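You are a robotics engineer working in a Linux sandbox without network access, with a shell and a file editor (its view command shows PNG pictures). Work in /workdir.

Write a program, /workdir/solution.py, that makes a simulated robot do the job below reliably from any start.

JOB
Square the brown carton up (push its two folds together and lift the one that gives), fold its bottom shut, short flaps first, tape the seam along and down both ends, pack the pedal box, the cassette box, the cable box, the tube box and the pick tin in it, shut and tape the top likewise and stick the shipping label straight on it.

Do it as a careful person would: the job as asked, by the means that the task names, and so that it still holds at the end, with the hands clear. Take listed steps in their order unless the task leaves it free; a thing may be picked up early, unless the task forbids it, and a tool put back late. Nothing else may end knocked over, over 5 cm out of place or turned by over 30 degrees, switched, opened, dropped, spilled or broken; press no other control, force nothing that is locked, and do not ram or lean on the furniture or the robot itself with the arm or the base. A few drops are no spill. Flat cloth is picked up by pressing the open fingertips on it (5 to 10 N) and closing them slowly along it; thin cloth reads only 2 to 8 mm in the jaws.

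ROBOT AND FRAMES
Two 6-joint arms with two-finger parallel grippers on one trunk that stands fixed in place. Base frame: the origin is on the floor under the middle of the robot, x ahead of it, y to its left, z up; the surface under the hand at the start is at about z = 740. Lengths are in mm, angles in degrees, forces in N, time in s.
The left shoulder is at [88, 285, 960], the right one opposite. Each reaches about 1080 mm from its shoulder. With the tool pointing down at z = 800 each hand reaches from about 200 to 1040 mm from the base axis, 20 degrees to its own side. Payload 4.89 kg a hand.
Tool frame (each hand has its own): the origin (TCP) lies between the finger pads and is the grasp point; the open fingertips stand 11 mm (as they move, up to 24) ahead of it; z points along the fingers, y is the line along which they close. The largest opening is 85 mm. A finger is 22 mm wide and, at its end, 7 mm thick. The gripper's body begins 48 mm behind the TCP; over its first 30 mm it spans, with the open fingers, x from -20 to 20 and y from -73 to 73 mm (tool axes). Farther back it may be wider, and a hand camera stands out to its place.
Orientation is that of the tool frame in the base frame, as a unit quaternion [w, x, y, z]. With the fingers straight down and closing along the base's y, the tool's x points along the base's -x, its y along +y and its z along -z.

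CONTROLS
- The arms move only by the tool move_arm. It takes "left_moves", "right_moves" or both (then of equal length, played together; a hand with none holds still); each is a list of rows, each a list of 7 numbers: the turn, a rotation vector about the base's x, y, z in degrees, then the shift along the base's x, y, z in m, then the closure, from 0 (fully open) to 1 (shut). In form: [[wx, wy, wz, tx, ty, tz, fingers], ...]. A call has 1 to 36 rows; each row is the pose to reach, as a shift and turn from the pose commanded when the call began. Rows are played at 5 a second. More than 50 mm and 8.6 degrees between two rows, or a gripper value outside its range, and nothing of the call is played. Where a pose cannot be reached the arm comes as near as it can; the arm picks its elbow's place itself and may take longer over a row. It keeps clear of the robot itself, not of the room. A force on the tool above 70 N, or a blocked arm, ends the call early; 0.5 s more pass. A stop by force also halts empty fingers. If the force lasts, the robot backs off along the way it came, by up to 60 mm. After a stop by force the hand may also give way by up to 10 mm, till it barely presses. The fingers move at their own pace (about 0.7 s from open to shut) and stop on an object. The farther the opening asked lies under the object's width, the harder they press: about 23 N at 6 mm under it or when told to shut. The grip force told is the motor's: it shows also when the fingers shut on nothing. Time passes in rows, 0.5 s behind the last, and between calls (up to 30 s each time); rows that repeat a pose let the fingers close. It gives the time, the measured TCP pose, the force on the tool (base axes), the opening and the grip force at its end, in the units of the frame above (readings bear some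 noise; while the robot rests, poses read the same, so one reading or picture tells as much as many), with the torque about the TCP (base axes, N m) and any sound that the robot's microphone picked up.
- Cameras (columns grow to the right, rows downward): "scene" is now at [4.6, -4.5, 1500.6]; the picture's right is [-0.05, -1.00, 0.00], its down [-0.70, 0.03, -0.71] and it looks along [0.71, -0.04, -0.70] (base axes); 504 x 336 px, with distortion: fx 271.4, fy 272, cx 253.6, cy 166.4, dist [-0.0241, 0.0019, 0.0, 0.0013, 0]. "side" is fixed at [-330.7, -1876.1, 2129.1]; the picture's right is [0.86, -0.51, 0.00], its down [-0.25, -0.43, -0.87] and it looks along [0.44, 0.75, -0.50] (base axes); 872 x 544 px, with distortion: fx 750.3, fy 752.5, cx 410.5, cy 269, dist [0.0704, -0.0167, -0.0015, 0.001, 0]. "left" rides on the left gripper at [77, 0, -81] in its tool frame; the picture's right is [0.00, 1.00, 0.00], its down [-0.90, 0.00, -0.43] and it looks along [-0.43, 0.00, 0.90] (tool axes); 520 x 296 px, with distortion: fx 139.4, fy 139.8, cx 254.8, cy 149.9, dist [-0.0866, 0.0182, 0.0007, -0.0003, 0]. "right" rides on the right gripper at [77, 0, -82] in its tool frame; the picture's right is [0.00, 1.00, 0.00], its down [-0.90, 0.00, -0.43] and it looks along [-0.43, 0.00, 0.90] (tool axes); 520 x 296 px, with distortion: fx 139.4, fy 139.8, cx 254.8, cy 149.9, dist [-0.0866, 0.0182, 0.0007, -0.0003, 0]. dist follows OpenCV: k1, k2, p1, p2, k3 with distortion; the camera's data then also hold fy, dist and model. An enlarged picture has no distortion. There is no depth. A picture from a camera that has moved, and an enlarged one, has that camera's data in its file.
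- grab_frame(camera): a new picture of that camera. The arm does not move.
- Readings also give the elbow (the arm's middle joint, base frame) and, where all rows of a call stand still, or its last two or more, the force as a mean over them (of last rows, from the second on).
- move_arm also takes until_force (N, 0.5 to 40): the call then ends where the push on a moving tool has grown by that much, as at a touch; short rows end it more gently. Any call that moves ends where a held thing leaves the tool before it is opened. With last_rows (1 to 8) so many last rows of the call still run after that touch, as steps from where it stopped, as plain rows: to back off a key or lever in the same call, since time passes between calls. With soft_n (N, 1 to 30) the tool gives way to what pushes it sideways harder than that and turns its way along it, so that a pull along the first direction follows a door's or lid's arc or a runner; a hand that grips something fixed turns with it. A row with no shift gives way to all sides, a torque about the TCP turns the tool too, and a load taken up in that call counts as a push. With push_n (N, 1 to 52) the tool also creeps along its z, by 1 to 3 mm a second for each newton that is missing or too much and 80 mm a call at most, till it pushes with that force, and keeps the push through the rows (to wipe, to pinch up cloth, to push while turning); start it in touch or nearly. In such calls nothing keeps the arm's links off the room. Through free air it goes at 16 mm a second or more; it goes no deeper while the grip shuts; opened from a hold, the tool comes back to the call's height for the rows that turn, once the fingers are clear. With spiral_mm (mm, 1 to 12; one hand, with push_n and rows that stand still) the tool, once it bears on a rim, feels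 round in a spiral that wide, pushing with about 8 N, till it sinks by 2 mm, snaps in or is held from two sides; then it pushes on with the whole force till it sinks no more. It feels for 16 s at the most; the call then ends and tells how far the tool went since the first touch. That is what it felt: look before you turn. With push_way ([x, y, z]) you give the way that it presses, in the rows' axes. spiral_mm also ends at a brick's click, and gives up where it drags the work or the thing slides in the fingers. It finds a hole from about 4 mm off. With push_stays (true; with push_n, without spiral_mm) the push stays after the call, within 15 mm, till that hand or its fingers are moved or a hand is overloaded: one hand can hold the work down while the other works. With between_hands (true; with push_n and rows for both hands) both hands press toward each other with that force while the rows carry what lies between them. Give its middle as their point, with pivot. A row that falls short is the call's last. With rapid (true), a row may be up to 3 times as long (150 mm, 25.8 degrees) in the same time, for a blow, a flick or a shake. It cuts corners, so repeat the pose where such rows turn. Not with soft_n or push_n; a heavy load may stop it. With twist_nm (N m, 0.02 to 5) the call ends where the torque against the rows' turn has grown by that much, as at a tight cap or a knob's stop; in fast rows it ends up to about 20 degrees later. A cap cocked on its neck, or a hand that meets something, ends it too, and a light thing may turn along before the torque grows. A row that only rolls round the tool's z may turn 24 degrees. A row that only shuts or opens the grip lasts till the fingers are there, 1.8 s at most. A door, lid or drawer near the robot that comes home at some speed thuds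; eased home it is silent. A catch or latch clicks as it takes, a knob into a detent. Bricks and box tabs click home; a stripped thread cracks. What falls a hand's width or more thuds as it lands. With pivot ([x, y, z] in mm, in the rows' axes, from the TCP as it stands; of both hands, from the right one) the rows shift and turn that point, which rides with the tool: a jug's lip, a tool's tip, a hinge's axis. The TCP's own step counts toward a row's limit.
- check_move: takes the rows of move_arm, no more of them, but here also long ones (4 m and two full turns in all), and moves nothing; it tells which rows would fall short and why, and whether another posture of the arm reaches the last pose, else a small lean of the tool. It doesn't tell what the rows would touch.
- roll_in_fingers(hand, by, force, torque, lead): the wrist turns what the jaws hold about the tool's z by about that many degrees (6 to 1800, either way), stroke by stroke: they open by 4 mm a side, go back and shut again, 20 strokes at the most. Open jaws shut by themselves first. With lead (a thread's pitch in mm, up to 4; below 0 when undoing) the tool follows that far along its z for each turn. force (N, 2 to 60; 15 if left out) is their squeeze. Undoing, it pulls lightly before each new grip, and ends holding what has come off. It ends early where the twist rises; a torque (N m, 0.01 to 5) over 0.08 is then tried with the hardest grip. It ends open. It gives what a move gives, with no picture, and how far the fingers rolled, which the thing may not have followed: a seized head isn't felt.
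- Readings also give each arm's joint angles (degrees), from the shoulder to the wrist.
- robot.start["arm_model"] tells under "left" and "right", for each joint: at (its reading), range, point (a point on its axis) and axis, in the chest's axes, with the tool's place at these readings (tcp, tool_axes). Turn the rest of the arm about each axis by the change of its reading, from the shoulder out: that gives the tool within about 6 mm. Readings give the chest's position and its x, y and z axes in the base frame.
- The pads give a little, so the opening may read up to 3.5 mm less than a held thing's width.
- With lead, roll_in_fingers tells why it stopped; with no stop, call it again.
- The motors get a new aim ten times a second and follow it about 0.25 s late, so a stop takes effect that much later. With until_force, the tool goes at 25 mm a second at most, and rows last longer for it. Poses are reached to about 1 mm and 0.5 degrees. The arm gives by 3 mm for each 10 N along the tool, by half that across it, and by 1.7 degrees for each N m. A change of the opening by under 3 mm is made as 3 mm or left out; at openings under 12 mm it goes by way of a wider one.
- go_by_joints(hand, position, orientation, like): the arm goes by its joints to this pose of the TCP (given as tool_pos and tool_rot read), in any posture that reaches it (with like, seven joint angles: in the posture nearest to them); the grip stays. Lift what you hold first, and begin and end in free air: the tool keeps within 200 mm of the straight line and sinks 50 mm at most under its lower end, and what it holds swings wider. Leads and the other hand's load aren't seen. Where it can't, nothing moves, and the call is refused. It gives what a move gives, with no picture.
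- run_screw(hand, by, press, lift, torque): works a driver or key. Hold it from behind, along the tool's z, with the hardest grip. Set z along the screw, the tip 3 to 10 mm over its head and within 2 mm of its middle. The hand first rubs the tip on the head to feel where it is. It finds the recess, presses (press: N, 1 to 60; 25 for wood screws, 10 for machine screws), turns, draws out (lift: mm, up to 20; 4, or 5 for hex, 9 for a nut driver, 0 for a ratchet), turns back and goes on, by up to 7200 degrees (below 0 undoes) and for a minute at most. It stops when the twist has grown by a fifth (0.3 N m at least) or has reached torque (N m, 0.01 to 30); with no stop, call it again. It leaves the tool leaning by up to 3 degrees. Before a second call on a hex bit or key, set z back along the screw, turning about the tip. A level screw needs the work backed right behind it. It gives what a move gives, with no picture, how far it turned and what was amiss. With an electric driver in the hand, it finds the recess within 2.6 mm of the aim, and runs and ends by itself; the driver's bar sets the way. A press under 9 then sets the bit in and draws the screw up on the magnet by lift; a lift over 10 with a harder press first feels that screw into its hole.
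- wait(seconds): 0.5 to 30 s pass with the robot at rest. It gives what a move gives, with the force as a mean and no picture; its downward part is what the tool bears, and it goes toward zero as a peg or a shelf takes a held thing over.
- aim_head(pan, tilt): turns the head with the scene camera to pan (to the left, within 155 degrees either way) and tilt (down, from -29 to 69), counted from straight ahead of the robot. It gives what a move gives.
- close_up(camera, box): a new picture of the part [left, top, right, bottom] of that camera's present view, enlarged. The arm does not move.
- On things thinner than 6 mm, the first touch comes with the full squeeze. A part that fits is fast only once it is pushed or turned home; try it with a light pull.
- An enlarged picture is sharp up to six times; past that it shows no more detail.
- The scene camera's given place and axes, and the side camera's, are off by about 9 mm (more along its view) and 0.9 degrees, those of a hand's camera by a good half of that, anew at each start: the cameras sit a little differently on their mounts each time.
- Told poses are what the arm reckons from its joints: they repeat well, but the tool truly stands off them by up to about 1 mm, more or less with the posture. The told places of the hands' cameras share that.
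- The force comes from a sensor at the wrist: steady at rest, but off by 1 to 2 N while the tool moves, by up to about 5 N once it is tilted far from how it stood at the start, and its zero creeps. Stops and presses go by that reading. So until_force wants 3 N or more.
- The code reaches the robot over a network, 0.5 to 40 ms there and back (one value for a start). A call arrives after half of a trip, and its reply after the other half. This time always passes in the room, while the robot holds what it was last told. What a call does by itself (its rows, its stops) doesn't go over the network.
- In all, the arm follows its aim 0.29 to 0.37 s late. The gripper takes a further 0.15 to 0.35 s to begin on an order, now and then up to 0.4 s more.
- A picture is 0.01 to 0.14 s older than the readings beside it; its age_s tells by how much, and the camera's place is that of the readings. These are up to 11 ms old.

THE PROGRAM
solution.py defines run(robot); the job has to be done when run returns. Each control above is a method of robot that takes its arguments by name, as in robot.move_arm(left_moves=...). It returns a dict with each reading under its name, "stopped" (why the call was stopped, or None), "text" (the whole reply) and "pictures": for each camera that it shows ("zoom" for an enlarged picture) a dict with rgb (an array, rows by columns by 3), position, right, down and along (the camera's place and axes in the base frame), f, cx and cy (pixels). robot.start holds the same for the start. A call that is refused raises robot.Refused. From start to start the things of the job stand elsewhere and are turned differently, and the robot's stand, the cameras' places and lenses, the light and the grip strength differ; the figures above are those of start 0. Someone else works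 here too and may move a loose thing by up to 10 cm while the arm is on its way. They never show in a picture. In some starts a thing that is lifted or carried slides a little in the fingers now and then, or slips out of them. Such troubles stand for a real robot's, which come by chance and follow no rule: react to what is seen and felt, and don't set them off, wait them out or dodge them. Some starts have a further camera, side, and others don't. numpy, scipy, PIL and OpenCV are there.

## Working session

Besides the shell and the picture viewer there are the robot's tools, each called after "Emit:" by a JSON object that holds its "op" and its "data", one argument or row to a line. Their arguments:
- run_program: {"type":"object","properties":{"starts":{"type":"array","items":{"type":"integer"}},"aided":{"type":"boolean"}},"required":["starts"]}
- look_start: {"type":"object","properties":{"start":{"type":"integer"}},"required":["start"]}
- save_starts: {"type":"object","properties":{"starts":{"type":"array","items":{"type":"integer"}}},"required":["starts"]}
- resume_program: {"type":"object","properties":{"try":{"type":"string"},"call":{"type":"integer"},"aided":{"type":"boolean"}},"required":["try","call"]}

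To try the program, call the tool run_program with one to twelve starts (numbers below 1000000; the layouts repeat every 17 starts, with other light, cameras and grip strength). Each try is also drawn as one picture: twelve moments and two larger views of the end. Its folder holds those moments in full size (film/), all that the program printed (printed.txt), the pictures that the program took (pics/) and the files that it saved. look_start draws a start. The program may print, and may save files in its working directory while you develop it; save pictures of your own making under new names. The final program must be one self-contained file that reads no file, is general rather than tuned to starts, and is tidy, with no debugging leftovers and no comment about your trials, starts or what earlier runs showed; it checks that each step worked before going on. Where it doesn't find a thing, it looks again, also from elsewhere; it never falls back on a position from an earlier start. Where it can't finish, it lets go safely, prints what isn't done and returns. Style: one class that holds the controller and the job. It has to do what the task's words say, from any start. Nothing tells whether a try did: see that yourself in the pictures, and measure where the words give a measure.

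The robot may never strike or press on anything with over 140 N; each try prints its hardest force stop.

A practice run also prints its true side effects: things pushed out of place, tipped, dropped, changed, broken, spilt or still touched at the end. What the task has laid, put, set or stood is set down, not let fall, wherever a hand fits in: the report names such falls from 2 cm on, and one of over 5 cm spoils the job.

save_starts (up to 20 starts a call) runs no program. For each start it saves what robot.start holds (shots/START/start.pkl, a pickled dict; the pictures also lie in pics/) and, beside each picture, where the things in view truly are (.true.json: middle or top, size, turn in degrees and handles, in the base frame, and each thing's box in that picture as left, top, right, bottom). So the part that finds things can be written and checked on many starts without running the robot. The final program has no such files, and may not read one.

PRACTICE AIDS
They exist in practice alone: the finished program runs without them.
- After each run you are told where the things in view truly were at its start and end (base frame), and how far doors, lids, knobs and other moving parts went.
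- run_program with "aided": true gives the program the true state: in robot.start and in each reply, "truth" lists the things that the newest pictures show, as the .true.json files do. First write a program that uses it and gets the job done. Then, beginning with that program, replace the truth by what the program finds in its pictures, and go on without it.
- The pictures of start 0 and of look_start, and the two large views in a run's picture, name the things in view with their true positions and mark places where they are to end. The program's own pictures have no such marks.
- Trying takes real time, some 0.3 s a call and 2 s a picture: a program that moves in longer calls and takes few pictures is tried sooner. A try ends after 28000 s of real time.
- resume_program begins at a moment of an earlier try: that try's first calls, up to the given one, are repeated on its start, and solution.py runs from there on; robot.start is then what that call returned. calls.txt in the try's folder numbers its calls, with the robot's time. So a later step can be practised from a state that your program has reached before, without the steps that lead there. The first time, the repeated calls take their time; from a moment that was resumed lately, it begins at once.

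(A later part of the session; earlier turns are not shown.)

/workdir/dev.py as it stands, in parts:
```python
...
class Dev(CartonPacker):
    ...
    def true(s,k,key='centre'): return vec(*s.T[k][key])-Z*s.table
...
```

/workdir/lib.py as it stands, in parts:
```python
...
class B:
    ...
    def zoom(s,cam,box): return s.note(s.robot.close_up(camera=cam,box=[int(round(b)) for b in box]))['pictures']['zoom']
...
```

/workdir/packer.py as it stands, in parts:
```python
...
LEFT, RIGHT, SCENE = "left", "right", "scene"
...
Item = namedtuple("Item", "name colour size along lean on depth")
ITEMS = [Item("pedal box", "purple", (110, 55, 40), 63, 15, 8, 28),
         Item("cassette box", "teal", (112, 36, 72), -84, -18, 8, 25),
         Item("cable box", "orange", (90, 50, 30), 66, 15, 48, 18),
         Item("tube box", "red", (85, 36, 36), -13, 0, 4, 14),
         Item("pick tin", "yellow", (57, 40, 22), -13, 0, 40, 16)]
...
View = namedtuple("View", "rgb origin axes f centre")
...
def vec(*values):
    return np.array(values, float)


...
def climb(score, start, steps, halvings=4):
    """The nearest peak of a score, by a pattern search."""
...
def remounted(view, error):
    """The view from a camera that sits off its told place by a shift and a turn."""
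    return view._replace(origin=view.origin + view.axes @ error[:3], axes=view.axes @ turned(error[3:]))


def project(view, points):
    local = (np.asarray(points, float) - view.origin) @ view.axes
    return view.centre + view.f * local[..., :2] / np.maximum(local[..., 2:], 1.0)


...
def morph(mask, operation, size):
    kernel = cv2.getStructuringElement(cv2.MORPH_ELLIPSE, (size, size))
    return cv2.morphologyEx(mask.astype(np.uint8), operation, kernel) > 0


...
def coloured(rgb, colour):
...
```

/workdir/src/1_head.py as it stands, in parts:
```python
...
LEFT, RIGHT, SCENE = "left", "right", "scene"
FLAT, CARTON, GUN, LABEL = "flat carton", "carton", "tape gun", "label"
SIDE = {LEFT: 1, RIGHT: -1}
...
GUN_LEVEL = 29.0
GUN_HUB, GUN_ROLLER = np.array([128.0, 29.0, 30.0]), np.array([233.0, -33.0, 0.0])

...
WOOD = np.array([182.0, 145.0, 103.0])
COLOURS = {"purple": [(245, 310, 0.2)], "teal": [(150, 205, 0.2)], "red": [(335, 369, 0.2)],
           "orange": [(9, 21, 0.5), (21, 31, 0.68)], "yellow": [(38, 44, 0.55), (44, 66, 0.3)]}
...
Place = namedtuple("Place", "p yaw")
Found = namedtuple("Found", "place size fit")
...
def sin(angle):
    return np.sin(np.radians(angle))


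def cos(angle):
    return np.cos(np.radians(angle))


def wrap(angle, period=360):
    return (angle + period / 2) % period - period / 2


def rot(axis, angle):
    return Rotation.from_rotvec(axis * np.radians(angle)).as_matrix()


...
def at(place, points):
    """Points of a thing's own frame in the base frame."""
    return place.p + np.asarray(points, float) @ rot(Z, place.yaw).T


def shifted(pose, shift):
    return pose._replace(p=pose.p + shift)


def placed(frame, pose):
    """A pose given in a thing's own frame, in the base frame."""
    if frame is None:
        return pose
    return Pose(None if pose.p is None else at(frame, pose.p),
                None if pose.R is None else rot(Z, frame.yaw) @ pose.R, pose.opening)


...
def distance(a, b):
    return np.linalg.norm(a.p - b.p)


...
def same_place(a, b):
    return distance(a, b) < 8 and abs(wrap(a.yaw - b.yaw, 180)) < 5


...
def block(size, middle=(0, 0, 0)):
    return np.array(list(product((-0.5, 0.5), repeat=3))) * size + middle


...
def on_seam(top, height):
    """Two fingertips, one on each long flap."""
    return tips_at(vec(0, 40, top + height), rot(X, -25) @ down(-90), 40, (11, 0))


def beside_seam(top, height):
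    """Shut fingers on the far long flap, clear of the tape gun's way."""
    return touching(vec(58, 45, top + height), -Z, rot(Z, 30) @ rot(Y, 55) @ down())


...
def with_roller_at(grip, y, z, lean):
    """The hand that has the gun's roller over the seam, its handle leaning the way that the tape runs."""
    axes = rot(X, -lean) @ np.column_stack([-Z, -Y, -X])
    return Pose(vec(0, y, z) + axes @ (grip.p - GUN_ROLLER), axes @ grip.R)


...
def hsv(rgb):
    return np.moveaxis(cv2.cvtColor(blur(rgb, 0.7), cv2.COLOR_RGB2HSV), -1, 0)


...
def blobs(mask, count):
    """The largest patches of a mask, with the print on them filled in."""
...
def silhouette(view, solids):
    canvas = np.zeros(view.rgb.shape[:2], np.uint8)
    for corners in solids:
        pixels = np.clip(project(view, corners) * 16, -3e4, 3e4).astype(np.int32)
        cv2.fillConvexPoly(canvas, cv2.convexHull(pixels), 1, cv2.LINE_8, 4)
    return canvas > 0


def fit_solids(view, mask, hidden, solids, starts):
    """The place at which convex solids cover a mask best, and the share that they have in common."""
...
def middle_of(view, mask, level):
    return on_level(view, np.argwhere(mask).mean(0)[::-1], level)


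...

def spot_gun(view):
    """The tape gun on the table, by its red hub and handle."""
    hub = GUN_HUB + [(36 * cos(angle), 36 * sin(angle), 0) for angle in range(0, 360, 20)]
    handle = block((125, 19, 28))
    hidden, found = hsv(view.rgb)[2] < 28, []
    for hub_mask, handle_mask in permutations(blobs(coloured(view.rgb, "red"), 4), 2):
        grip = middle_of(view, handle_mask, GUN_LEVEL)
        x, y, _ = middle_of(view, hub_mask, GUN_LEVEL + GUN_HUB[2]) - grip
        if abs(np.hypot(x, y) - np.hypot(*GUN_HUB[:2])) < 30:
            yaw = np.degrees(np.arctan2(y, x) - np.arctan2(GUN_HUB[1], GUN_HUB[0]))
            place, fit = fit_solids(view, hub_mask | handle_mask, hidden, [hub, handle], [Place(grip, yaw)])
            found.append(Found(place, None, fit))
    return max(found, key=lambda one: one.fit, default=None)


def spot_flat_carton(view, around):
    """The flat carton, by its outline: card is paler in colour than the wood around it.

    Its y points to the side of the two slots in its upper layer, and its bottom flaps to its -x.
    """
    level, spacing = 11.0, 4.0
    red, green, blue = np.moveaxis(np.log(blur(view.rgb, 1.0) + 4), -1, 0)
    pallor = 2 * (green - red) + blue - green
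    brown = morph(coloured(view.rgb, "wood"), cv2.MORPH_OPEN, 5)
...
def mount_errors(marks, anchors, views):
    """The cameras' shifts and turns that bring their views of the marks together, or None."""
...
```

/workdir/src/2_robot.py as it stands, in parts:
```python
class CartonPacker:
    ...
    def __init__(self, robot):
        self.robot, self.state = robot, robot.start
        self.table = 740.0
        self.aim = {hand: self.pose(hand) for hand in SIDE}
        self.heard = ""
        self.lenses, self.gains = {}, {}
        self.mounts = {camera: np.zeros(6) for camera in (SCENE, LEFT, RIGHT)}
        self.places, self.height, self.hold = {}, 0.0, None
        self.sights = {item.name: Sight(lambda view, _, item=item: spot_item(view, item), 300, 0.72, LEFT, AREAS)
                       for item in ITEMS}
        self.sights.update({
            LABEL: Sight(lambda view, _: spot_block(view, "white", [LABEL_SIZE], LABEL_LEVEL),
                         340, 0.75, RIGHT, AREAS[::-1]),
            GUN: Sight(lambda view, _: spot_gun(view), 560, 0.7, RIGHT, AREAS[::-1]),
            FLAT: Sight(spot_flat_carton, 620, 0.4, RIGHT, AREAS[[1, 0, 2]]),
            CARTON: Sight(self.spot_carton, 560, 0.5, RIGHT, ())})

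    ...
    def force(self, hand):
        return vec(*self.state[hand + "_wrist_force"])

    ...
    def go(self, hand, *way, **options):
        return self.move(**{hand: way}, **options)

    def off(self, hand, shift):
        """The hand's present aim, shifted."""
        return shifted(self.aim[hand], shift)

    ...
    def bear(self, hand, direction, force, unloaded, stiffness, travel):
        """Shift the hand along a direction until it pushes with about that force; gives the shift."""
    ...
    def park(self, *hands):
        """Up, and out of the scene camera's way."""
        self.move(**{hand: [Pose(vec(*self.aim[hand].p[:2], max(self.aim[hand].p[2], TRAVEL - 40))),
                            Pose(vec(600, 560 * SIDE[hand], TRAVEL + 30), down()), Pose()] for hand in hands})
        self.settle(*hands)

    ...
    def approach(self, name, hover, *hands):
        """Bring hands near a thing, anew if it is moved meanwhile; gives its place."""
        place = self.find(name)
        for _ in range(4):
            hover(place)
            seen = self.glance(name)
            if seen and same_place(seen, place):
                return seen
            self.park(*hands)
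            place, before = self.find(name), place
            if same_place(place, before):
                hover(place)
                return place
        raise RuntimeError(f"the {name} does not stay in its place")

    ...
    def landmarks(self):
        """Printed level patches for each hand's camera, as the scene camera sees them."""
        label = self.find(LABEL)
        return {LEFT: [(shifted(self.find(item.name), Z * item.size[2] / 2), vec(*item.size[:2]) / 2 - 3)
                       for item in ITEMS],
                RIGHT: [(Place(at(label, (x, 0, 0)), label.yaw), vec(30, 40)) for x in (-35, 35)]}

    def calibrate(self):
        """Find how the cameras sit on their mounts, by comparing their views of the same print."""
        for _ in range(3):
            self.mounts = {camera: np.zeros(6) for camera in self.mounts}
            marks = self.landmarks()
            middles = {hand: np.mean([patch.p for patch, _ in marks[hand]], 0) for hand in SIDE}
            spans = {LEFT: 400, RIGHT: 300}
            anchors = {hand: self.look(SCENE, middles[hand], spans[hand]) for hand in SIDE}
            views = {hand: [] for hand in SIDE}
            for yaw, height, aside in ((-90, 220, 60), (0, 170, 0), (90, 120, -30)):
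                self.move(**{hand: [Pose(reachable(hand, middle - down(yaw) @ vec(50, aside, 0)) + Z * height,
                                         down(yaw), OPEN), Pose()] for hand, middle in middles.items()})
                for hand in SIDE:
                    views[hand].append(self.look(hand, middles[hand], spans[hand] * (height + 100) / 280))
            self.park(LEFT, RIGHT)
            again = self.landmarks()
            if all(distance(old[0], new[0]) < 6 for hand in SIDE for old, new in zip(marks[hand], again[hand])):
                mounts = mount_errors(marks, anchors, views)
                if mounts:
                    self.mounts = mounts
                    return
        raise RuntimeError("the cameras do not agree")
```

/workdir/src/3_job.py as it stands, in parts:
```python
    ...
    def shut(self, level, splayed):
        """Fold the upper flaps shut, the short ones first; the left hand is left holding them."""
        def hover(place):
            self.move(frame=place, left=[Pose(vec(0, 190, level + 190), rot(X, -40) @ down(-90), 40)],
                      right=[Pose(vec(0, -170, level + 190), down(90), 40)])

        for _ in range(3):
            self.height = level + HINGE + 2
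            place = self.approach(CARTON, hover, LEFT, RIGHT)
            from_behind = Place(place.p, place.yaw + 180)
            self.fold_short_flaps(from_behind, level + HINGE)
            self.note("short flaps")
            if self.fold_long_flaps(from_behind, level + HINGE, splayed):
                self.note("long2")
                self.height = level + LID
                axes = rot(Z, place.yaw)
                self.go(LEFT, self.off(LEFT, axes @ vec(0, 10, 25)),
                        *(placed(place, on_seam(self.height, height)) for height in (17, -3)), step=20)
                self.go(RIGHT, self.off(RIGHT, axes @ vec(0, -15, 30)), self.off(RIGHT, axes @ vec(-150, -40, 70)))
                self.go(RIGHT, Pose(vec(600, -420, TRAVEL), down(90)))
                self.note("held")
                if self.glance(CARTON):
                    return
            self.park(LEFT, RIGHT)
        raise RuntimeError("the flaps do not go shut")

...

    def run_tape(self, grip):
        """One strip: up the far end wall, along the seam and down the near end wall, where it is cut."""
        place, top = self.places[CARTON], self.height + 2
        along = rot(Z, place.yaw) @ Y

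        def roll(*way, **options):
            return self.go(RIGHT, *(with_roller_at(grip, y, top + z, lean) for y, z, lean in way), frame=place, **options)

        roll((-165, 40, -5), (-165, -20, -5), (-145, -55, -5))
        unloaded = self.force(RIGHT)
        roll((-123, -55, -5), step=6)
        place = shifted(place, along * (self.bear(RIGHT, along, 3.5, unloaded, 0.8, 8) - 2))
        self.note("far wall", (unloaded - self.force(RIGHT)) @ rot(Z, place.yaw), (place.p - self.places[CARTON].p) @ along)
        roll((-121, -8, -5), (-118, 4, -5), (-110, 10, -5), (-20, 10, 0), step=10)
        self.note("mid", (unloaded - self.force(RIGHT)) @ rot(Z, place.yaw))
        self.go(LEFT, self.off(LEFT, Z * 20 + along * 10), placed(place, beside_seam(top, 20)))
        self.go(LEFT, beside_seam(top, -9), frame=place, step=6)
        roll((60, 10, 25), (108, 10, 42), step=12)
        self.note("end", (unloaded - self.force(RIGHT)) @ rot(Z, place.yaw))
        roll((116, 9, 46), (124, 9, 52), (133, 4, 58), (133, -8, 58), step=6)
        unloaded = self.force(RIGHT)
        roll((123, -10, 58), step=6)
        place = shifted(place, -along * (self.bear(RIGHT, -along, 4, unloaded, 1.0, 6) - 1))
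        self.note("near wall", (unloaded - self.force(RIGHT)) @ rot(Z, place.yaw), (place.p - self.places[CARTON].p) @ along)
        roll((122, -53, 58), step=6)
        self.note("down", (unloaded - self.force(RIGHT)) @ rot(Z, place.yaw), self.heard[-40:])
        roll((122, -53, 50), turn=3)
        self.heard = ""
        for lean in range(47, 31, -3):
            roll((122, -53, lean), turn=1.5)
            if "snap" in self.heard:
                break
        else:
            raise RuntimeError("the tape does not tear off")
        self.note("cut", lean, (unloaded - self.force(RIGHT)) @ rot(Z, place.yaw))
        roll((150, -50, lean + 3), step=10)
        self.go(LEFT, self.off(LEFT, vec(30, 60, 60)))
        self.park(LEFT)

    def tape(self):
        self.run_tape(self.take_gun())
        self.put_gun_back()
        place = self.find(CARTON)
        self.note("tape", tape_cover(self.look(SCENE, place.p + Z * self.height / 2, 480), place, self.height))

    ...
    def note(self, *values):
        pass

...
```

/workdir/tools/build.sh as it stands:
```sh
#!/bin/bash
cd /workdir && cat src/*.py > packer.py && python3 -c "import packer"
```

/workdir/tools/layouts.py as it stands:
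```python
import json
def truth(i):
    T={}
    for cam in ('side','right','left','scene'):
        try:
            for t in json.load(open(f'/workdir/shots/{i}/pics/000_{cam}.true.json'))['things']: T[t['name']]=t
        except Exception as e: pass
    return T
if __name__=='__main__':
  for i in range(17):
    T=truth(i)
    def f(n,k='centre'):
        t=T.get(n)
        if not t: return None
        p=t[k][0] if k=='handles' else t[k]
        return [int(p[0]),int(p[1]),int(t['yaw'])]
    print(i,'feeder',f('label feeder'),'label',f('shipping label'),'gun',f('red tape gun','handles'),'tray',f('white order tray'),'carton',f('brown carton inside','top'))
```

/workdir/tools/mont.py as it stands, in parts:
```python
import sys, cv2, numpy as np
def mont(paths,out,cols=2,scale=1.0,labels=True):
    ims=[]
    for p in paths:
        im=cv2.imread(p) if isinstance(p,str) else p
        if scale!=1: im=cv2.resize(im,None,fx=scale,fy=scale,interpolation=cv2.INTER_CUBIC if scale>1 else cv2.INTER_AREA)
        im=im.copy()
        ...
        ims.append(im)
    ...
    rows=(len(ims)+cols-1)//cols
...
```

View /workdir/tmp/m.png

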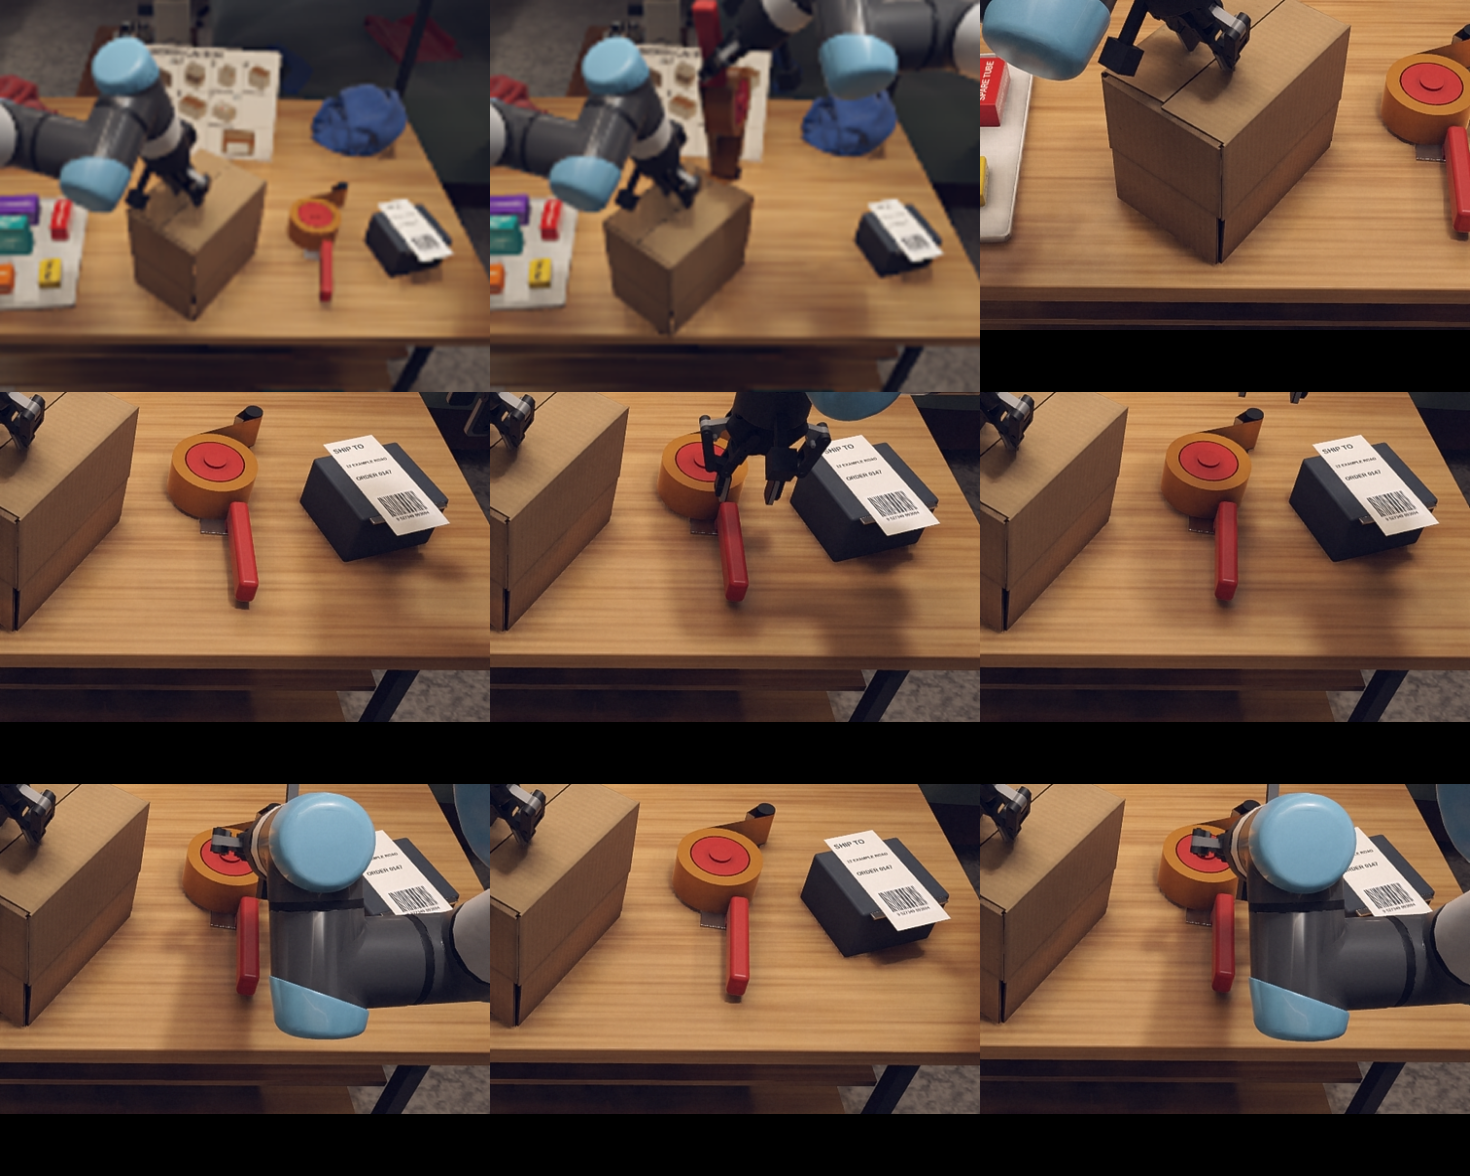

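```bash
cd /workdir && cat > tools/off.py <<'EOF'
import sys,json,pickle,glob,os; sys.path[:0]=['/workdir','/workdir/tools']
from packer import *
import packer
from mont import mont
np.set_printoptions(precision=1,suppress=True,linewidth=200)
def rundir(r): return glob.glob(f'/workdir/runs/{r}*')[0]
def state(r,k=0): return pickle.load(open(f'{rundir(r)}/state{k}.pkl','rb'))
def load(r,n,cam=SCENE,st=None):
    st=st or state(r); f=glob.glob(f'{rundir(r)}/pics/{int(n):03d}_*.png')[0]; j=json.load(open(f[:-4]+'.json'))
    rgb=cv2.imread(f)[...,::-1].astype(np.float32)*st['gains'].get(cam,1)
    v=View(rgb.astype(np.float32),vec(*j['position'])-Z*st['table'],np.column_stack([j[a] for a in('right','down','along')]),j['f'],vec(j['cx'],j['cy']))
    return remounted(v,st['mounts'][cam])
def bgr(v): return np.ascontiguousarray(v.rgb.clip(0,255).astype(np.uint8)[...,::-1])
def dots(im,v,pts,c=(0,255,0)):
    for p in project(v,np.reshape(pts,(-1,3))): cv2.circle(im,(int(p[0]*8),int(p[1]*8)),6,c,-1,cv2.LINE_AA,3)
    return im
def show(ims,cols=3,w=490):
    if os.path.exists('/workdir/tmp/m.png'): os.remove('/workdir/tmp/m.png')
    mont([cv2.resize(i,(w,int(i.shape[0]*w/i.shape[1])),interpolation=cv2.INTER_AREA) for i in ims],'/workdir/tmp/m.png',cols)
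EOF
cat runs/050_start0/pics/179_zoom.json | head -c 600; python3 - <<'EOF'
import sys; sys.path.insert(0,'/workdir/tools')
from off import *
ims=[]
for n in (161,179,196):
    v=load('050',n); print(v.rgb.shape,v.f); ims.append(bgr(v))
for n in (161,179,196):
    v=load('050',n); m=np.zeros(v.rgb.shape,np.uint8); m[coloured(v.rgb,'red')]=(0,0,255); m[coloured(v.rgb,'orange')]=(0,140,255); m[coloured(v.rgb,'wood')]=(90,120,130); ims.append(m)
show(ims)
EOF
```

```text
{"position": [3.0, -0.1, 1498.3], "right": [-0.0009, -1.0, 0.0], "down": [-0.7202, 0.0006, -0.6938], "along": [0.6938, -0.0006, -0.7202], "f": 845.5, "cx": 35.9, "cy": 138.8, "age_s": 0.042}(332, 504, 3) 845.5
(332, 504, 3) 845.5
(332, 504, 3) 845.5
```

View /workdir/tmp/m.png

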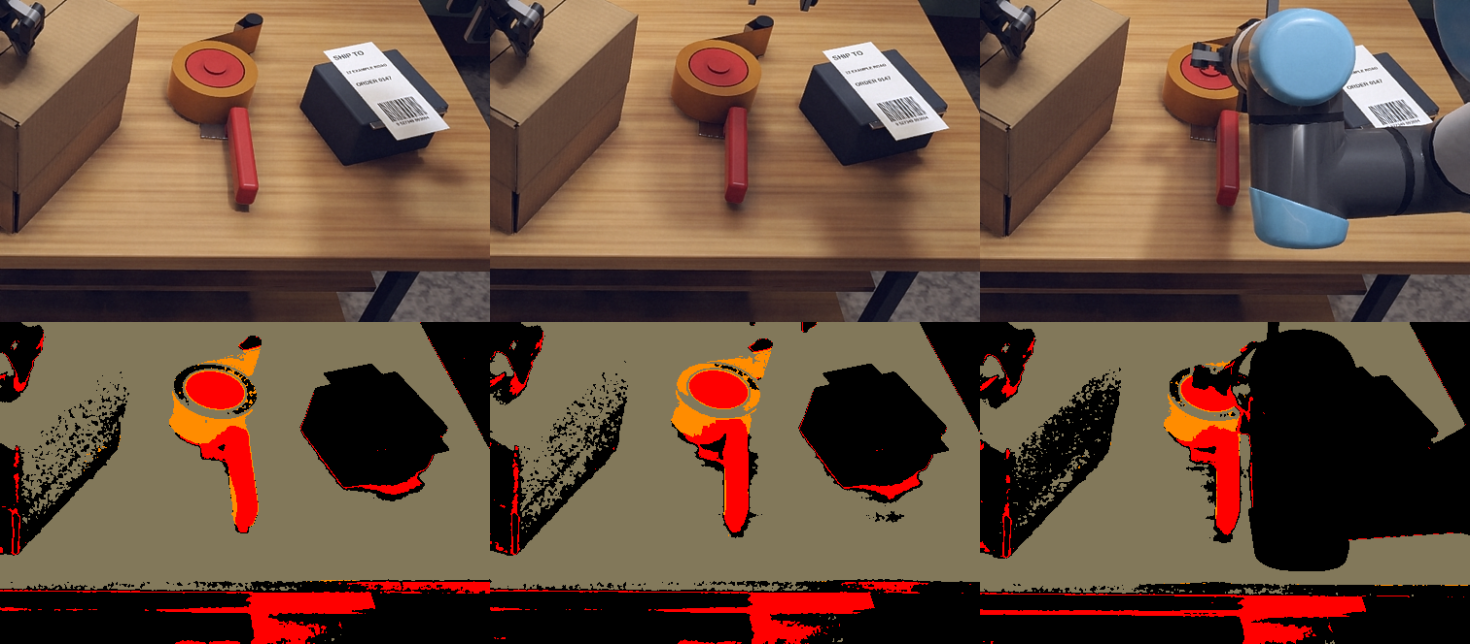

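```bash
cd /workdir && cat /tmp/vcommon.py | head -30; python3 - <<'EOF'
import sys; sys.path.insert(0,'/workdir/tools')
from off import *
from layouts import truth
def startview(i):
    f=f'/workdir/shots/{i}/pics/000_scene'; j=json.load(open(f+'.json')); rgb=cv2.imread(f+'.png')[...,::-1].astype(np.float32)
    T={t['name']:t for t in json.load(open(f+'.true.json'))['things']}
    w=rgb[coloured(rgb,'wood')]; g=WOOD/np.median(w,0)
    return (rgb*g).astype(np.float32),T,g
for i in range(17):
    rgb,T,g=startview(i); h,s,v=hsv(rgb); o=f'{i:2d} g{g.round(2)}'
    for name,c in (('red tape gun','red'),('tube box','red'),('pedal box','purple'),('cassette box','teal')):
        if name not in T: continue
        l,t,r,b=[int(x) for x in T[name]['box']]; m=np.zeros(h.shape,bool); m[max(t-4,0):b+4,max(l-4,0):r+4]=1; m&=morph(coloured(rgb,c),cv2.MORPH_ERODE,3)
        if m.sum()>10: o+=f' | {name[:4]} s{(np.percentile(s[m],(10,50))*100).round()} v{np.percentile(v[m],(10,50)).round()}'
    print(o.replace('.]',']').replace('. ',' '))
EOF
```

```text
import sys; sys.path.insert(0,'/workdir/tools')
exec(open('/workdir/src/1_head.py').read())
from layouts import truth
from mont import mont
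import glob,json,time,pickle
np.set_printoptions(precision=1,suppress=True,linewidth=200)
def load(f,gain=None):
    c=json.load(open(f.replace('.png','.json'))); rgb=cv2.imread(f)[:,:,::-1].astype(np.float32)
    if gain is not None: rgb=rgb*gain.astype(np.float32)
    return View(rgb,vec(*c['position']),np.column_stack([c['right'],c['down'],c['along']]),c['f'],vec(c['cx'],c['cy']))
def bgr(v): return np.clip(v.rgb,0,255).astype(np.uint8)[:,:,::-1].copy()
def contour(im,mask,col): cv2.drawContours(im,cv2.findContours(mask.astype(np.uint8),cv2.RETR_LIST,cv2.CHAIN_APPROX_NONE)[0],-1,col,1)
 0 g[1.2 1.2 1.2] | red  s[61 67] v[109 210] | tube s[55 67] v[135 219] | peda s[36 50] v[127 170] | cass s[32 47] v[ 90 117]
 1 g[1.1 1.2 1.3] | red  s[62 67] v[102 204] | tube s[48 64] v[121 204] | peda s[39 52] v[100 167] | cass s[32 44] v[ 92 111]
 2 g[1.1 1.1 1.2] | red  s[52 61] v[ 97 190] | tube s[40 60] v[130 193] | peda s[40 52] v[105 178] | cass s[36 49] v[101 125]
 3 g[1.5 1.5 1.6] | red  s[62 66] v[ 78 156] | tube s[47 62] v[122 205] | peda s[42 55] v[141 184] | cass s[39 53] v[ 99 125]
 4 g[1  1.1 1.1] | red  s[55 65] v[ 81 171] | tube s[49 67] v[ 78 134] | peda s[41 57] v[ 76 150] | cass s[44 66] v[67 84]
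 5 g[1.1 1.1 1 ] | red  s[66 70] v[ 96 175] | tube s[57 70] v[134 217] | peda s[30 44] v[128 155] | cass s[32 42] v[100 122]
 6 g[1.1 1.1 1.2] | red  s[60 64] v[108 196] | tube s[43 62] v[133 196] | peda s[40 53] v[106 168] | cass s[34 49] v[104 124]
 7 g[1  1.1 1.1] | red  s[55 61] v[ 84 158] | tube s[45 58] v[130 208] | peda s[38 51] v[152 182] | cass s[36 47] v[103 125]
 8 g[1.4 1.4 1.4] | red  s[64 69] v[103 212] | tube s[57 66] v[138 211] | peda s[40 51] v[37 67] | cass s[31 48] v[ 94 117]
 9 g[1.1 1.2 1.2] | red  s[57 62] v[ 85 198] | tube s[53 65] v[109 159] | peda s[39 51] v[ 86 167] | cass s[41 63] v[74 88]
10 g[1.1 1.2 1.1] | red  s[68 72] v[151 246] | tube s[62 73] v[163 248] | peda s[32 44] v[127 167] | cass s[36 52] v[107 137]
11 g[1.1 1.2 1.2] | red  s[64 69] v[109 207] | tube s[58 72] v[117 190] | peda s[35 51] v[ 85 164] | cass s[38 61] v[78 94]
12 g[1.2 1.2 1.2] | red  s[66 71] v[115 220] | tube s[61 71] v[136 228] | peda s[36 47] v[136 165] | cass s[32 44] v[ 99 117]
13 g[1.1 1.2 1.2] | tube s[55 67] v[ 81 149] | peda s[37 54] v[ 87 152] | cass s[35 51] v[ 80 156]
14 g[1.1 1.1 1.2] | red  s[59 64] v[ 94 183] | tube s[44 60] v[119 177] | peda s[39 50] v[51 93] | cass s[38 52] v[ 89 107]
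15 g[1.1 1.1 1.2] | red  s[60 63] v[101 198] | tube s[45 60] v[117 199] | peda s[43 50] v[152 176] | cass s[36 49] v[ 98 120]
16 g[1.3 1.3 1.4] | red  s[65 70] v[119 225] | tube s[53 67] v[139 215] | peda s[29 47] v[ 58 148] | cass s[33 51] v[ 83 106]
```

```bash
cd /workdir && python3 - <<'EOF'
p='src/1_head.py'; s=open(p).read()
s=s.replace('''"red": [(335, 369, 0.2)]''','''"red": [(335, 369, 0.42)]''')
a=s.index('def spot_gun(view):'); b=s.index('def spot_flat_carton')
s=s[:a]+'''def spot_gun(view, last):
    """The tape gun on the table, by its red hub and handle; where it was last, a hand may hide part of it."""
    solids = [GUN_HUB + [(36 * cos(angle), 36 * sin(angle), 0) for angle in range(0, 360, 20)], block((125, 19, 28))]
    _, saturation, value = hsv(view.rgb)
    hidden = (value < 60) | (saturation < 0.26) | coloured(view.rgb, "teal")
    patches, starts, found = blobs(coloured(view.rgb, "red"), 6), [last] if last else [], []
    for hub, handle in permutations(patches, 2):
        grip = middle_of(view, handle, GUN_LEVEL)
        x, y, _ = middle_of(view, hub, GUN_LEVEL + GUN_HUB[2]) - grip
        if abs(np.hypot(x, y) - np.hypot(*GUN_HUB[:2])) < 30:
            starts.append(Place(grip, np.degrees(np.arctan2(y, x) - np.arctan2(GUN_HUB[1], GUN_HUB[0]))))
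    for start in starts:
        shape = silhouette(view, [at(start, solid) for solid in solids])
        mask = np.any([patch for patch in patches if np.any(patch & shape)], 0)
        if np.sum(mask) > 0.25 * shape.sum():
            place, fit = fit_solids(view, mask, hidden, solids, [start])
            found.append(Found(place, None, fit))
    return max(found, key=lambda one: one.fit, default=None)


'''+s[b:]
open(p,'w').write(s)
p='src/2_robot.py'; s=open(p).read()
s=s.replace("spot_gun(view), 560","spot_gun(view, self.places.get(GUN)), 560")
open(p,'w').write(s)
EOF
tools/build.sh; python3 - <<'EOF'
import sys; sys.path.insert(0,'/workdir/tools')
from off import *
from layouts import truth
t=truth(0)['red tape gun']; print(t)
ims=[]; last=None
for n in (161,164,167,179,193,196,199,202):
    v=load('050',n); f=spot_gun(v,last); print(n,f and (f.place.p,round(f.place.yaw,1),round(f.fit,2))); last=f.place if f else last
    im=bgr(v)
    if f and n in (161,167,196): ims.append(dots(dots(im,v,at(f.place,block((125,19,28)))),v,at(f.place,GUN_HUB + [(36 * cos(angle), 36 * sin(angle), 0) for angle in range(0, 360, 20)]))[0:230,120:350])
show(ims)
EOF
```

```text
{'name': 'red tape gun', 'centre': [756.0, -267.0, 769.0], 'size': [307.0, 125.0, 58.0], 'yaw': -5.0, 'tilt': 0, 'foot_top_z': [740.0, 798.0], 'handles': [[661.0, -276.0, 769.0]], 'box': [289, 132, 320, 194]}
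161 (array([ 656.4, -277.9,   29. ]), np.float64(-4.7), np.float64(0.8))
164 (array([ 656.4, -277.9,   29. ]), np.float64(-4.2), np.float64(0.8))
167 (array([ 656.5, -278.4,   29. ]), np.float64(-4.1), np.float64(0.74))
179 (array([ 655.3, -271.4,   29. ]), np.float64(-10.1), np.float64(0.73))
193 (array([ 659.8, -238.9,   29. ]), np.float64(-10.2), np.float64(0.78))
196 (array([ 656.3, -272.2,   29. ]), np.float64(-9.7), np.float64(0.73))
199 (array([ 656.1, -271.7,   29. ]), np.float64(-10.0), np.float64(0.81))
202 (array([ 656.6, -271.7,   29. ]), np.float64(-10.0), np.float64(0.74))
```

View /workdir/tmp/m.png

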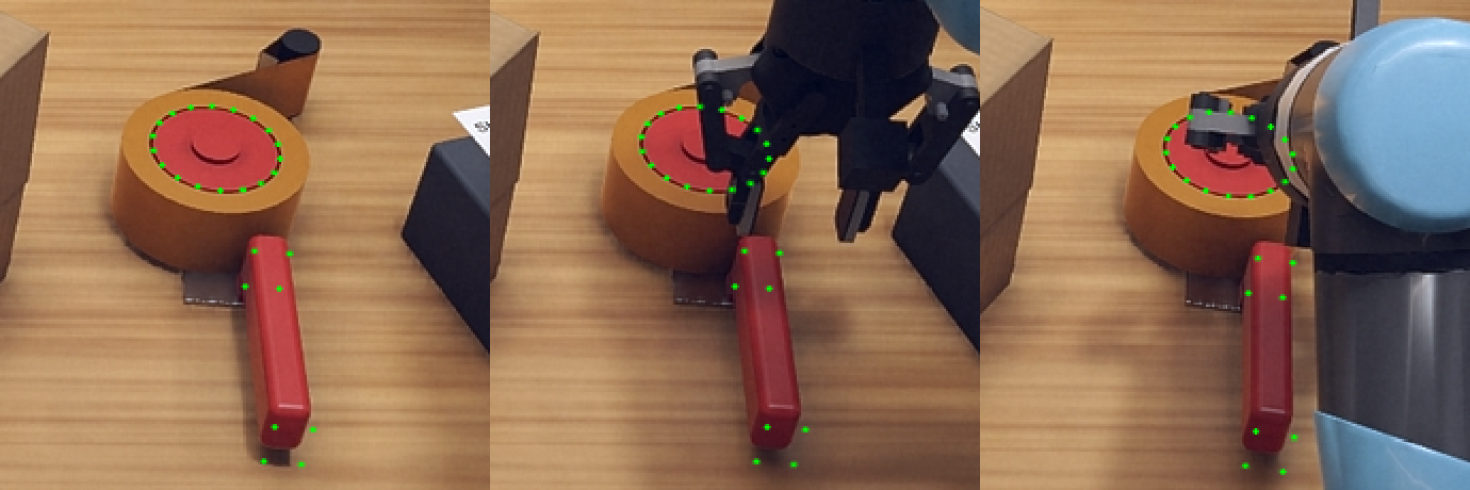

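```bash
cd /workdir && python3 - <<'EOF'
import sys; sys.path.insert(0,'/workdir/tools')
from off import *
P=Place(vec(661,-276,29),-5)
for n in (161,164):
    v=load('050',n); B=blobs(coloured(v.rgb,'red'),6)
    def iou(sol):
        sh=silhouette(v,[at(P,sol)]); m=max(B,key=lambda b:(b&sh).sum()); return (sh&m).sum()/(sh|m).sum()
    print('hub',climb(lambda q:iou([(q[0]+q[2]*cos(a),q[1]+q[2]*sin(a),28) for a in range(0,360,20)]),(124,27,36),(2,2,2)))
    print('handle',climb(lambda q:iou(block((q[0],q[1],28),(q[2],q[3],0))),(125,19,8,0),(2,2,2,2)))
EOF
```

```text
hub (array([123.2,  27. ,  34.8]), np.float64(0.9744017807456873))
handle (array([133.5,  19. ,   8. ,  -2.1]), np.float64(0.8090379008746356))
hub (array([123.2,  27. ,  34.8]), np.float64(0.9744017807456873))
handle (array([133.4,  19.8,   8. ,  -1.8]), np.float64(0.8128380815001803))
```

```bash
cd /workdir && python3 - <<'EOF'
p='src/1_head.py'; s=open(p).read()
s=s.replace("np.array([128.0, 29.0, 30.0]), np.array([233.0, -33.0, 0.0])","np.array([123.0, 27.0, 28.0]), np.array([233.0, -33.0, 0.0])")
s=s.replace("""    solids = [GUN_HUB + [(36 * cos(angle), 36 * sin(angle), 0) for angle in range(0, 360, 20)], block((125, 19, 28))]
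""","""    solids = [GUN_HUB + [(35 * cos(angle), 35 * sin(angle), 0) for angle in range(0, 360, 20)],
              block((133, 19, 28), (8, -1, 0))]
""")
s=s.replace("return distance(a, b) < 8 and abs(wrap(a.yaw - b.yaw, 180)) < 5","return distance(a, b) < 7 and abs(wrap(a.yaw - b.yaw, 180)) < 4")
open(p,'w').write(s)
p='src/2_robot.py'; s=open(p).read()
s=s.replace("""            if seen and same_place(seen, place):
                return seen
""","""            if seen and same_place(seen, place):
                self.places[name] = place
                return place
""")
s=s.replace("""            again = self.landmarks()
""","""            again = self.landmarks()
            self.note("drift", [distance(old[0], new[0]) for hand in SIDE for old, new in zip(marks[hand], again[hand])])
""")
s=s.replace("""                mounts = mount_errors(marks, anchors, views)
""","""                mounts = mount_errors(marks, anchors, views)
                self.note("mounts", mounts and np.concatenate(list(mounts.values())))
""")
open(p,'w').write(s)
p='src/3_job.py'; s=open(p).read()
a=s.index('    def run_tape'); b=s.index('    def tape(self)')
s=s[:a]+'''    def run_tape(self, grip):
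        """One strip: up the far end wall, along the seam and down the near end wall, where it is cut."""
        place, top = self.places[CARTON], self.height
        along = rot(Z, place.yaw) @ Y

        def roll(*way, **options):
            return self.go(RIGHT, *(with_roller_at(grip, y, top + z, lean) for y, z, lean in way), frame=place, **options)

        roll((-165, 40, -5), (-165, -20, -5), (-145, -53, -5))
        unloaded = self.force(RIGHT)
        roll((-124, -53, -5), step=6)
        place = shifted(place, along * (self.bear(RIGHT, along, 3.5, unloaded, 0.8, 10) - 2))
        self.note("far wall", (unloaded - self.force(RIGHT)) @ rot(Z, place.yaw), (place.p - self.places[CARTON].p) @ along)
        roll((-122, -4, -5), step=10)
        roll((-127, 2, -5), (-126, 11, -5), (-118, 19, -5), (-105, 19, -5), (-105, 19, -5), step=6)
        unloaded = self.force(RIGHT)
        roll((-105, 12, -5), step=4)
        grip = shifted(grip, X * self.bear(RIGHT, -Z, 5, unloaded, 2.5, 12))
        self.note("top", (unloaded - self.force(RIGHT)) @ rot(Z, place.yaw), grip.p)
        done = roll((-20, 12, 0), step=10, until_force=8)
        self.note("mid", done, (unloaded - self.force(RIGHT)) @ rot(Z, place.yaw))
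        self.go(LEFT, self.off(LEFT, Z * 20 + along * 10), placed(place, beside_seam(top, 22)))
        idle = self.force(LEFT)
        self.go(LEFT, beside_seam(top, -5), frame=place, step=6)
        self.note("side hold", self.bear(LEFT, -Z, 15, idle, 2.0, 6), idle - self.force(LEFT))
        done = roll((60, 12, 25), (106, 12, 42), step=12, until_force=8)
        self.note("end", done, (unloaded - self.force(RIGHT)) @ rot(Z, place.yaw))
        roll((116, 12, 46), (124, 11, 52), (133, 6, 58), (133, -6, 58), step=6)
        unloaded = self.force(RIGHT)
        roll((124, -8, 58), step=6)
        place = shifted(place, -along * (self.bear(RIGHT, -along, 4, unloaded, 1.2, 8) - 2))
        self.note("near wall", (unloaded - self.force(RIGHT)) @ rot(Z, place.yaw), (place.p - self.places[CARTON].p) @ along)
        roll((122, -51, 58), step=6)
        self.note("down", (unloaded - self.force(RIGHT)) @ rot(Z, place.yaw))
        roll((122, -51, 50), turn=3)
        self.heard = ""
        for lean in range(47, 31, -3):
            roll((122, -51, lean), turn=1.5)
            if "snap" in self.heard:
                break
        else:
            raise RuntimeError("the tape does not tear off")
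        self.note("cut", lean, (unloaded - self.force(RIGHT)) @ rot(Z, place.yaw))
        roll((150, -48, lean + 3), step=10)
        self.go(LEFT, self.off(LEFT, vec(30, 60, 60)))
        self.park(LEFT)

'''+s[b:]
s=s.replace("""                self.go(LEFT, self.off(LEFT, axes @ vec(0, 10, 25)),
                        *(placed(place, on_seam(self.height, height)) for height in (17, -3)), step=20)
""","""                self.go(LEFT, self.off(LEFT, axes @ vec(0, 10, 25)), placed(place, on_seam(self.height, 17)), step=20)
                unloaded = self.force(LEFT)
                self.go(LEFT, on_seam(self.height, -3), frame=place, step=10)
""")
s=s.replace("""                self.note("held")
""","""                self.note("held", unloaded - self.force(LEFT))
                self.note("held", self.bear(LEFT, -Z, 15, unloaded, 2.0, 6), unloaded - self.force(LEFT))
""")
open(p,'w').write(s)
EOF
tools/build.sh
```

```text
(no output)
```

Emit:
{"op": "run_program", "data": {
  "starts": [0]
}}

```text
start 0: the program ran to its end; ended at 56 s after 100 calls; force stops 0; side effects: none; picture: runs/051_start0/film.png
truly, at the start (base frame, mm): pedal box middle [830.0, 388.0, 764.0], turned -84.0 degrees; brown carton inside top [718.0, 59.0, 818.0], turned -93.0 degrees; cassette box middle [740.0, 383.0, 780.0], turned -89.0 degrees; cable box middle [645.0, 387.0, 759.0], turned -83.0 degrees; tube box middle [807.0, 275.0, 762.0], turned 1.0 degrees; pick tin middle [667.0, 273.0, 755.0], turned 7.0 degrees; shipping label middle [735.0, -451.0, 815.0], turned -74.0 degrees; brown carton right bottom flap middle [670.0, -124.0, 744.0], turned to -0.0 degrees (shut 90.0, open 0.0); brown carton back bottom flap middle [667.0, -89.0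, 751.0], turned to 0.0 degrees (shut 90.0, open 0.0); red tape gun middle [756.0, -267.0, 769.0], turned -5.0 degrees; brown carton back wall middle [756.0, -93.0, 751.0], turned to 178.0 degrees (shut 90.0, open 0.0); white order tray middle [738.0, 343.0, 746.0], turned -87.0 degrees; brown carton back top flap middle [845.0, -97.0, 751.0], turned to 0.0 degrees (shut 90.0, open 0.0); brown carton front bottom flap middle [674.0, 61.0, 742.0], turned to 0.0 degrees (shut 90.0, open 0.0); label feeder middle [738.0, -451.0, 777.0], turned -74.0 degrees; brown carton left bottom flap middle [680.0, 96.0, 748.0], turned to 0.0 degrees (shut 90.0, open 0.0)
truly, at the end (base frame, mm): brown carton middle [763.0, 57.0, 742.0], turned -93.0 degrees; pedal box middle [830.0, 388.0, 764.0], turned -84.0 degrees; brown carton inside top [718.0, 59.0, 818.0], turned -93.0 degrees; cassette box middle [740.0, 383.0, 780.0], turned -89.0 degrees; cable box middle [645.0, 387.0, 759.0], turned -83.0 degrees; tube box middle [807.0, 275.0, 762.0], turned 1.0 degrees; pick tin middle [667.0, 273.0, 755.0], turned 7.0 degrees; shipping label middle [735.0, -451.0, 815.0], turned -74.0 degrees; label feeder middle [738.0, -451.0, 777.0], turned -74.0 degrees; white order tray middle [738.0, 343.0, 746.0], turned -87.0 degrees
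truly, parts that move: brown carton right bottom flap turns from 90 (shut) to 0 (open) degrees: -0 at the start, -0 to -0 on the way, -0 at the end; brown carton back bottom flap turns from 90 (shut) to 0 (open) degrees: 0 at the start, 0 to 0 on the way, 0 at the end; brown carton back wall turns from 90 (shut) to 0 (open) degrees: 178 at the start, 178 to 178 on the way, 178 at the end; brown carton back top flap turns from 90 (shut) to 0 (open) degrees: 0 at the start, 0 to 0 on the way, 0 at the end; brown carton front bottom flap turns from 90 (shut) to 0 (open) degrees: 0 at the start, 0 to 0 on the way, 0 at the end; brown carton left bottom flap turns from 90 (shut) to 0 (open) degrees: 0 at the start, 0 to 0 on the way, 0 at the end; brown carton left wall turns from 90 (shut) to 0 (open) degrees: 2 at the start, 2 to 2 on the way, 2 at the end; brown carton left top flap turns from 90 (shut) to 0 (open) degrees: 0 at the start, 0 to 0 on the way, 0 at the end
[40] t=20 drift (0.11 0.11 0.11 1.65 0.09 0.34 0.32)
[40] t=20 mounts None
[70] t=38 drift (0.12 0.18 0.03 0.11 0.03 0.12 0.12)
[70] t=38 mounts None
[100] t=55 drift (0.21 0.05 0.07 0.13 0.05 0.07 0.07)
[100] t=55 mounts None
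Traceback (most recent call last):
  File "/workdir/dev.py", line 44, in play
    try: step()
         ~~~~^^
  File "/workdir/packer.py", line 727, in survey
    self.calibrate()
    ~~~~~~~~~~~~~~^^
  File "/workdir/packer.py", line 791, in calibrate
    raise RuntimeError("the cameras do not agree")
RuntimeError: the cameras do not agree

table 740.0
```

```bash
cd /workdir && ls runs/051_start0/pics | grep png | head -42 | tr '\n' ' '; python3 - <<'EOF'
import sys; sys.path.insert(0,'/workdir/tools')
from off import *
fs=sorted(glob.glob('runs/051_start0/pics/*zoom.png'))
print(len(fs))
show([cv2.imread(f) for f in fs[12:24]],4,370)
EOF
```

```text
000_left.png 000_right.png 000_scene.png 000_side.png 003_scene.png 004_zoom.png 005_zoom.png 006_zoom.png 007_zoom.png 008_zoom.png 009_zoom.png 010_zoom.png 011_zoom.png 012_zoom.png 013_zoom.png 014_zoom.png 015_zoom.png 016_zoom.png 017_zoom.png 018_zoom.png 021_left.png 022_zoom.png 023_right.png 024_zoom.png 026_left.png 027_zoom.png 028_right.png 029_zoom.png 032_left.png 033_zoom.png 034_right.png 035_zoom.png 037_zoom.png 038_zoom.png 039_zoom.png 040_zoom.png 041_zoom.png 042_zoom.png 043_zoom.png 045_zoom.png 046_zoom.png 047_zoom.png 67
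```

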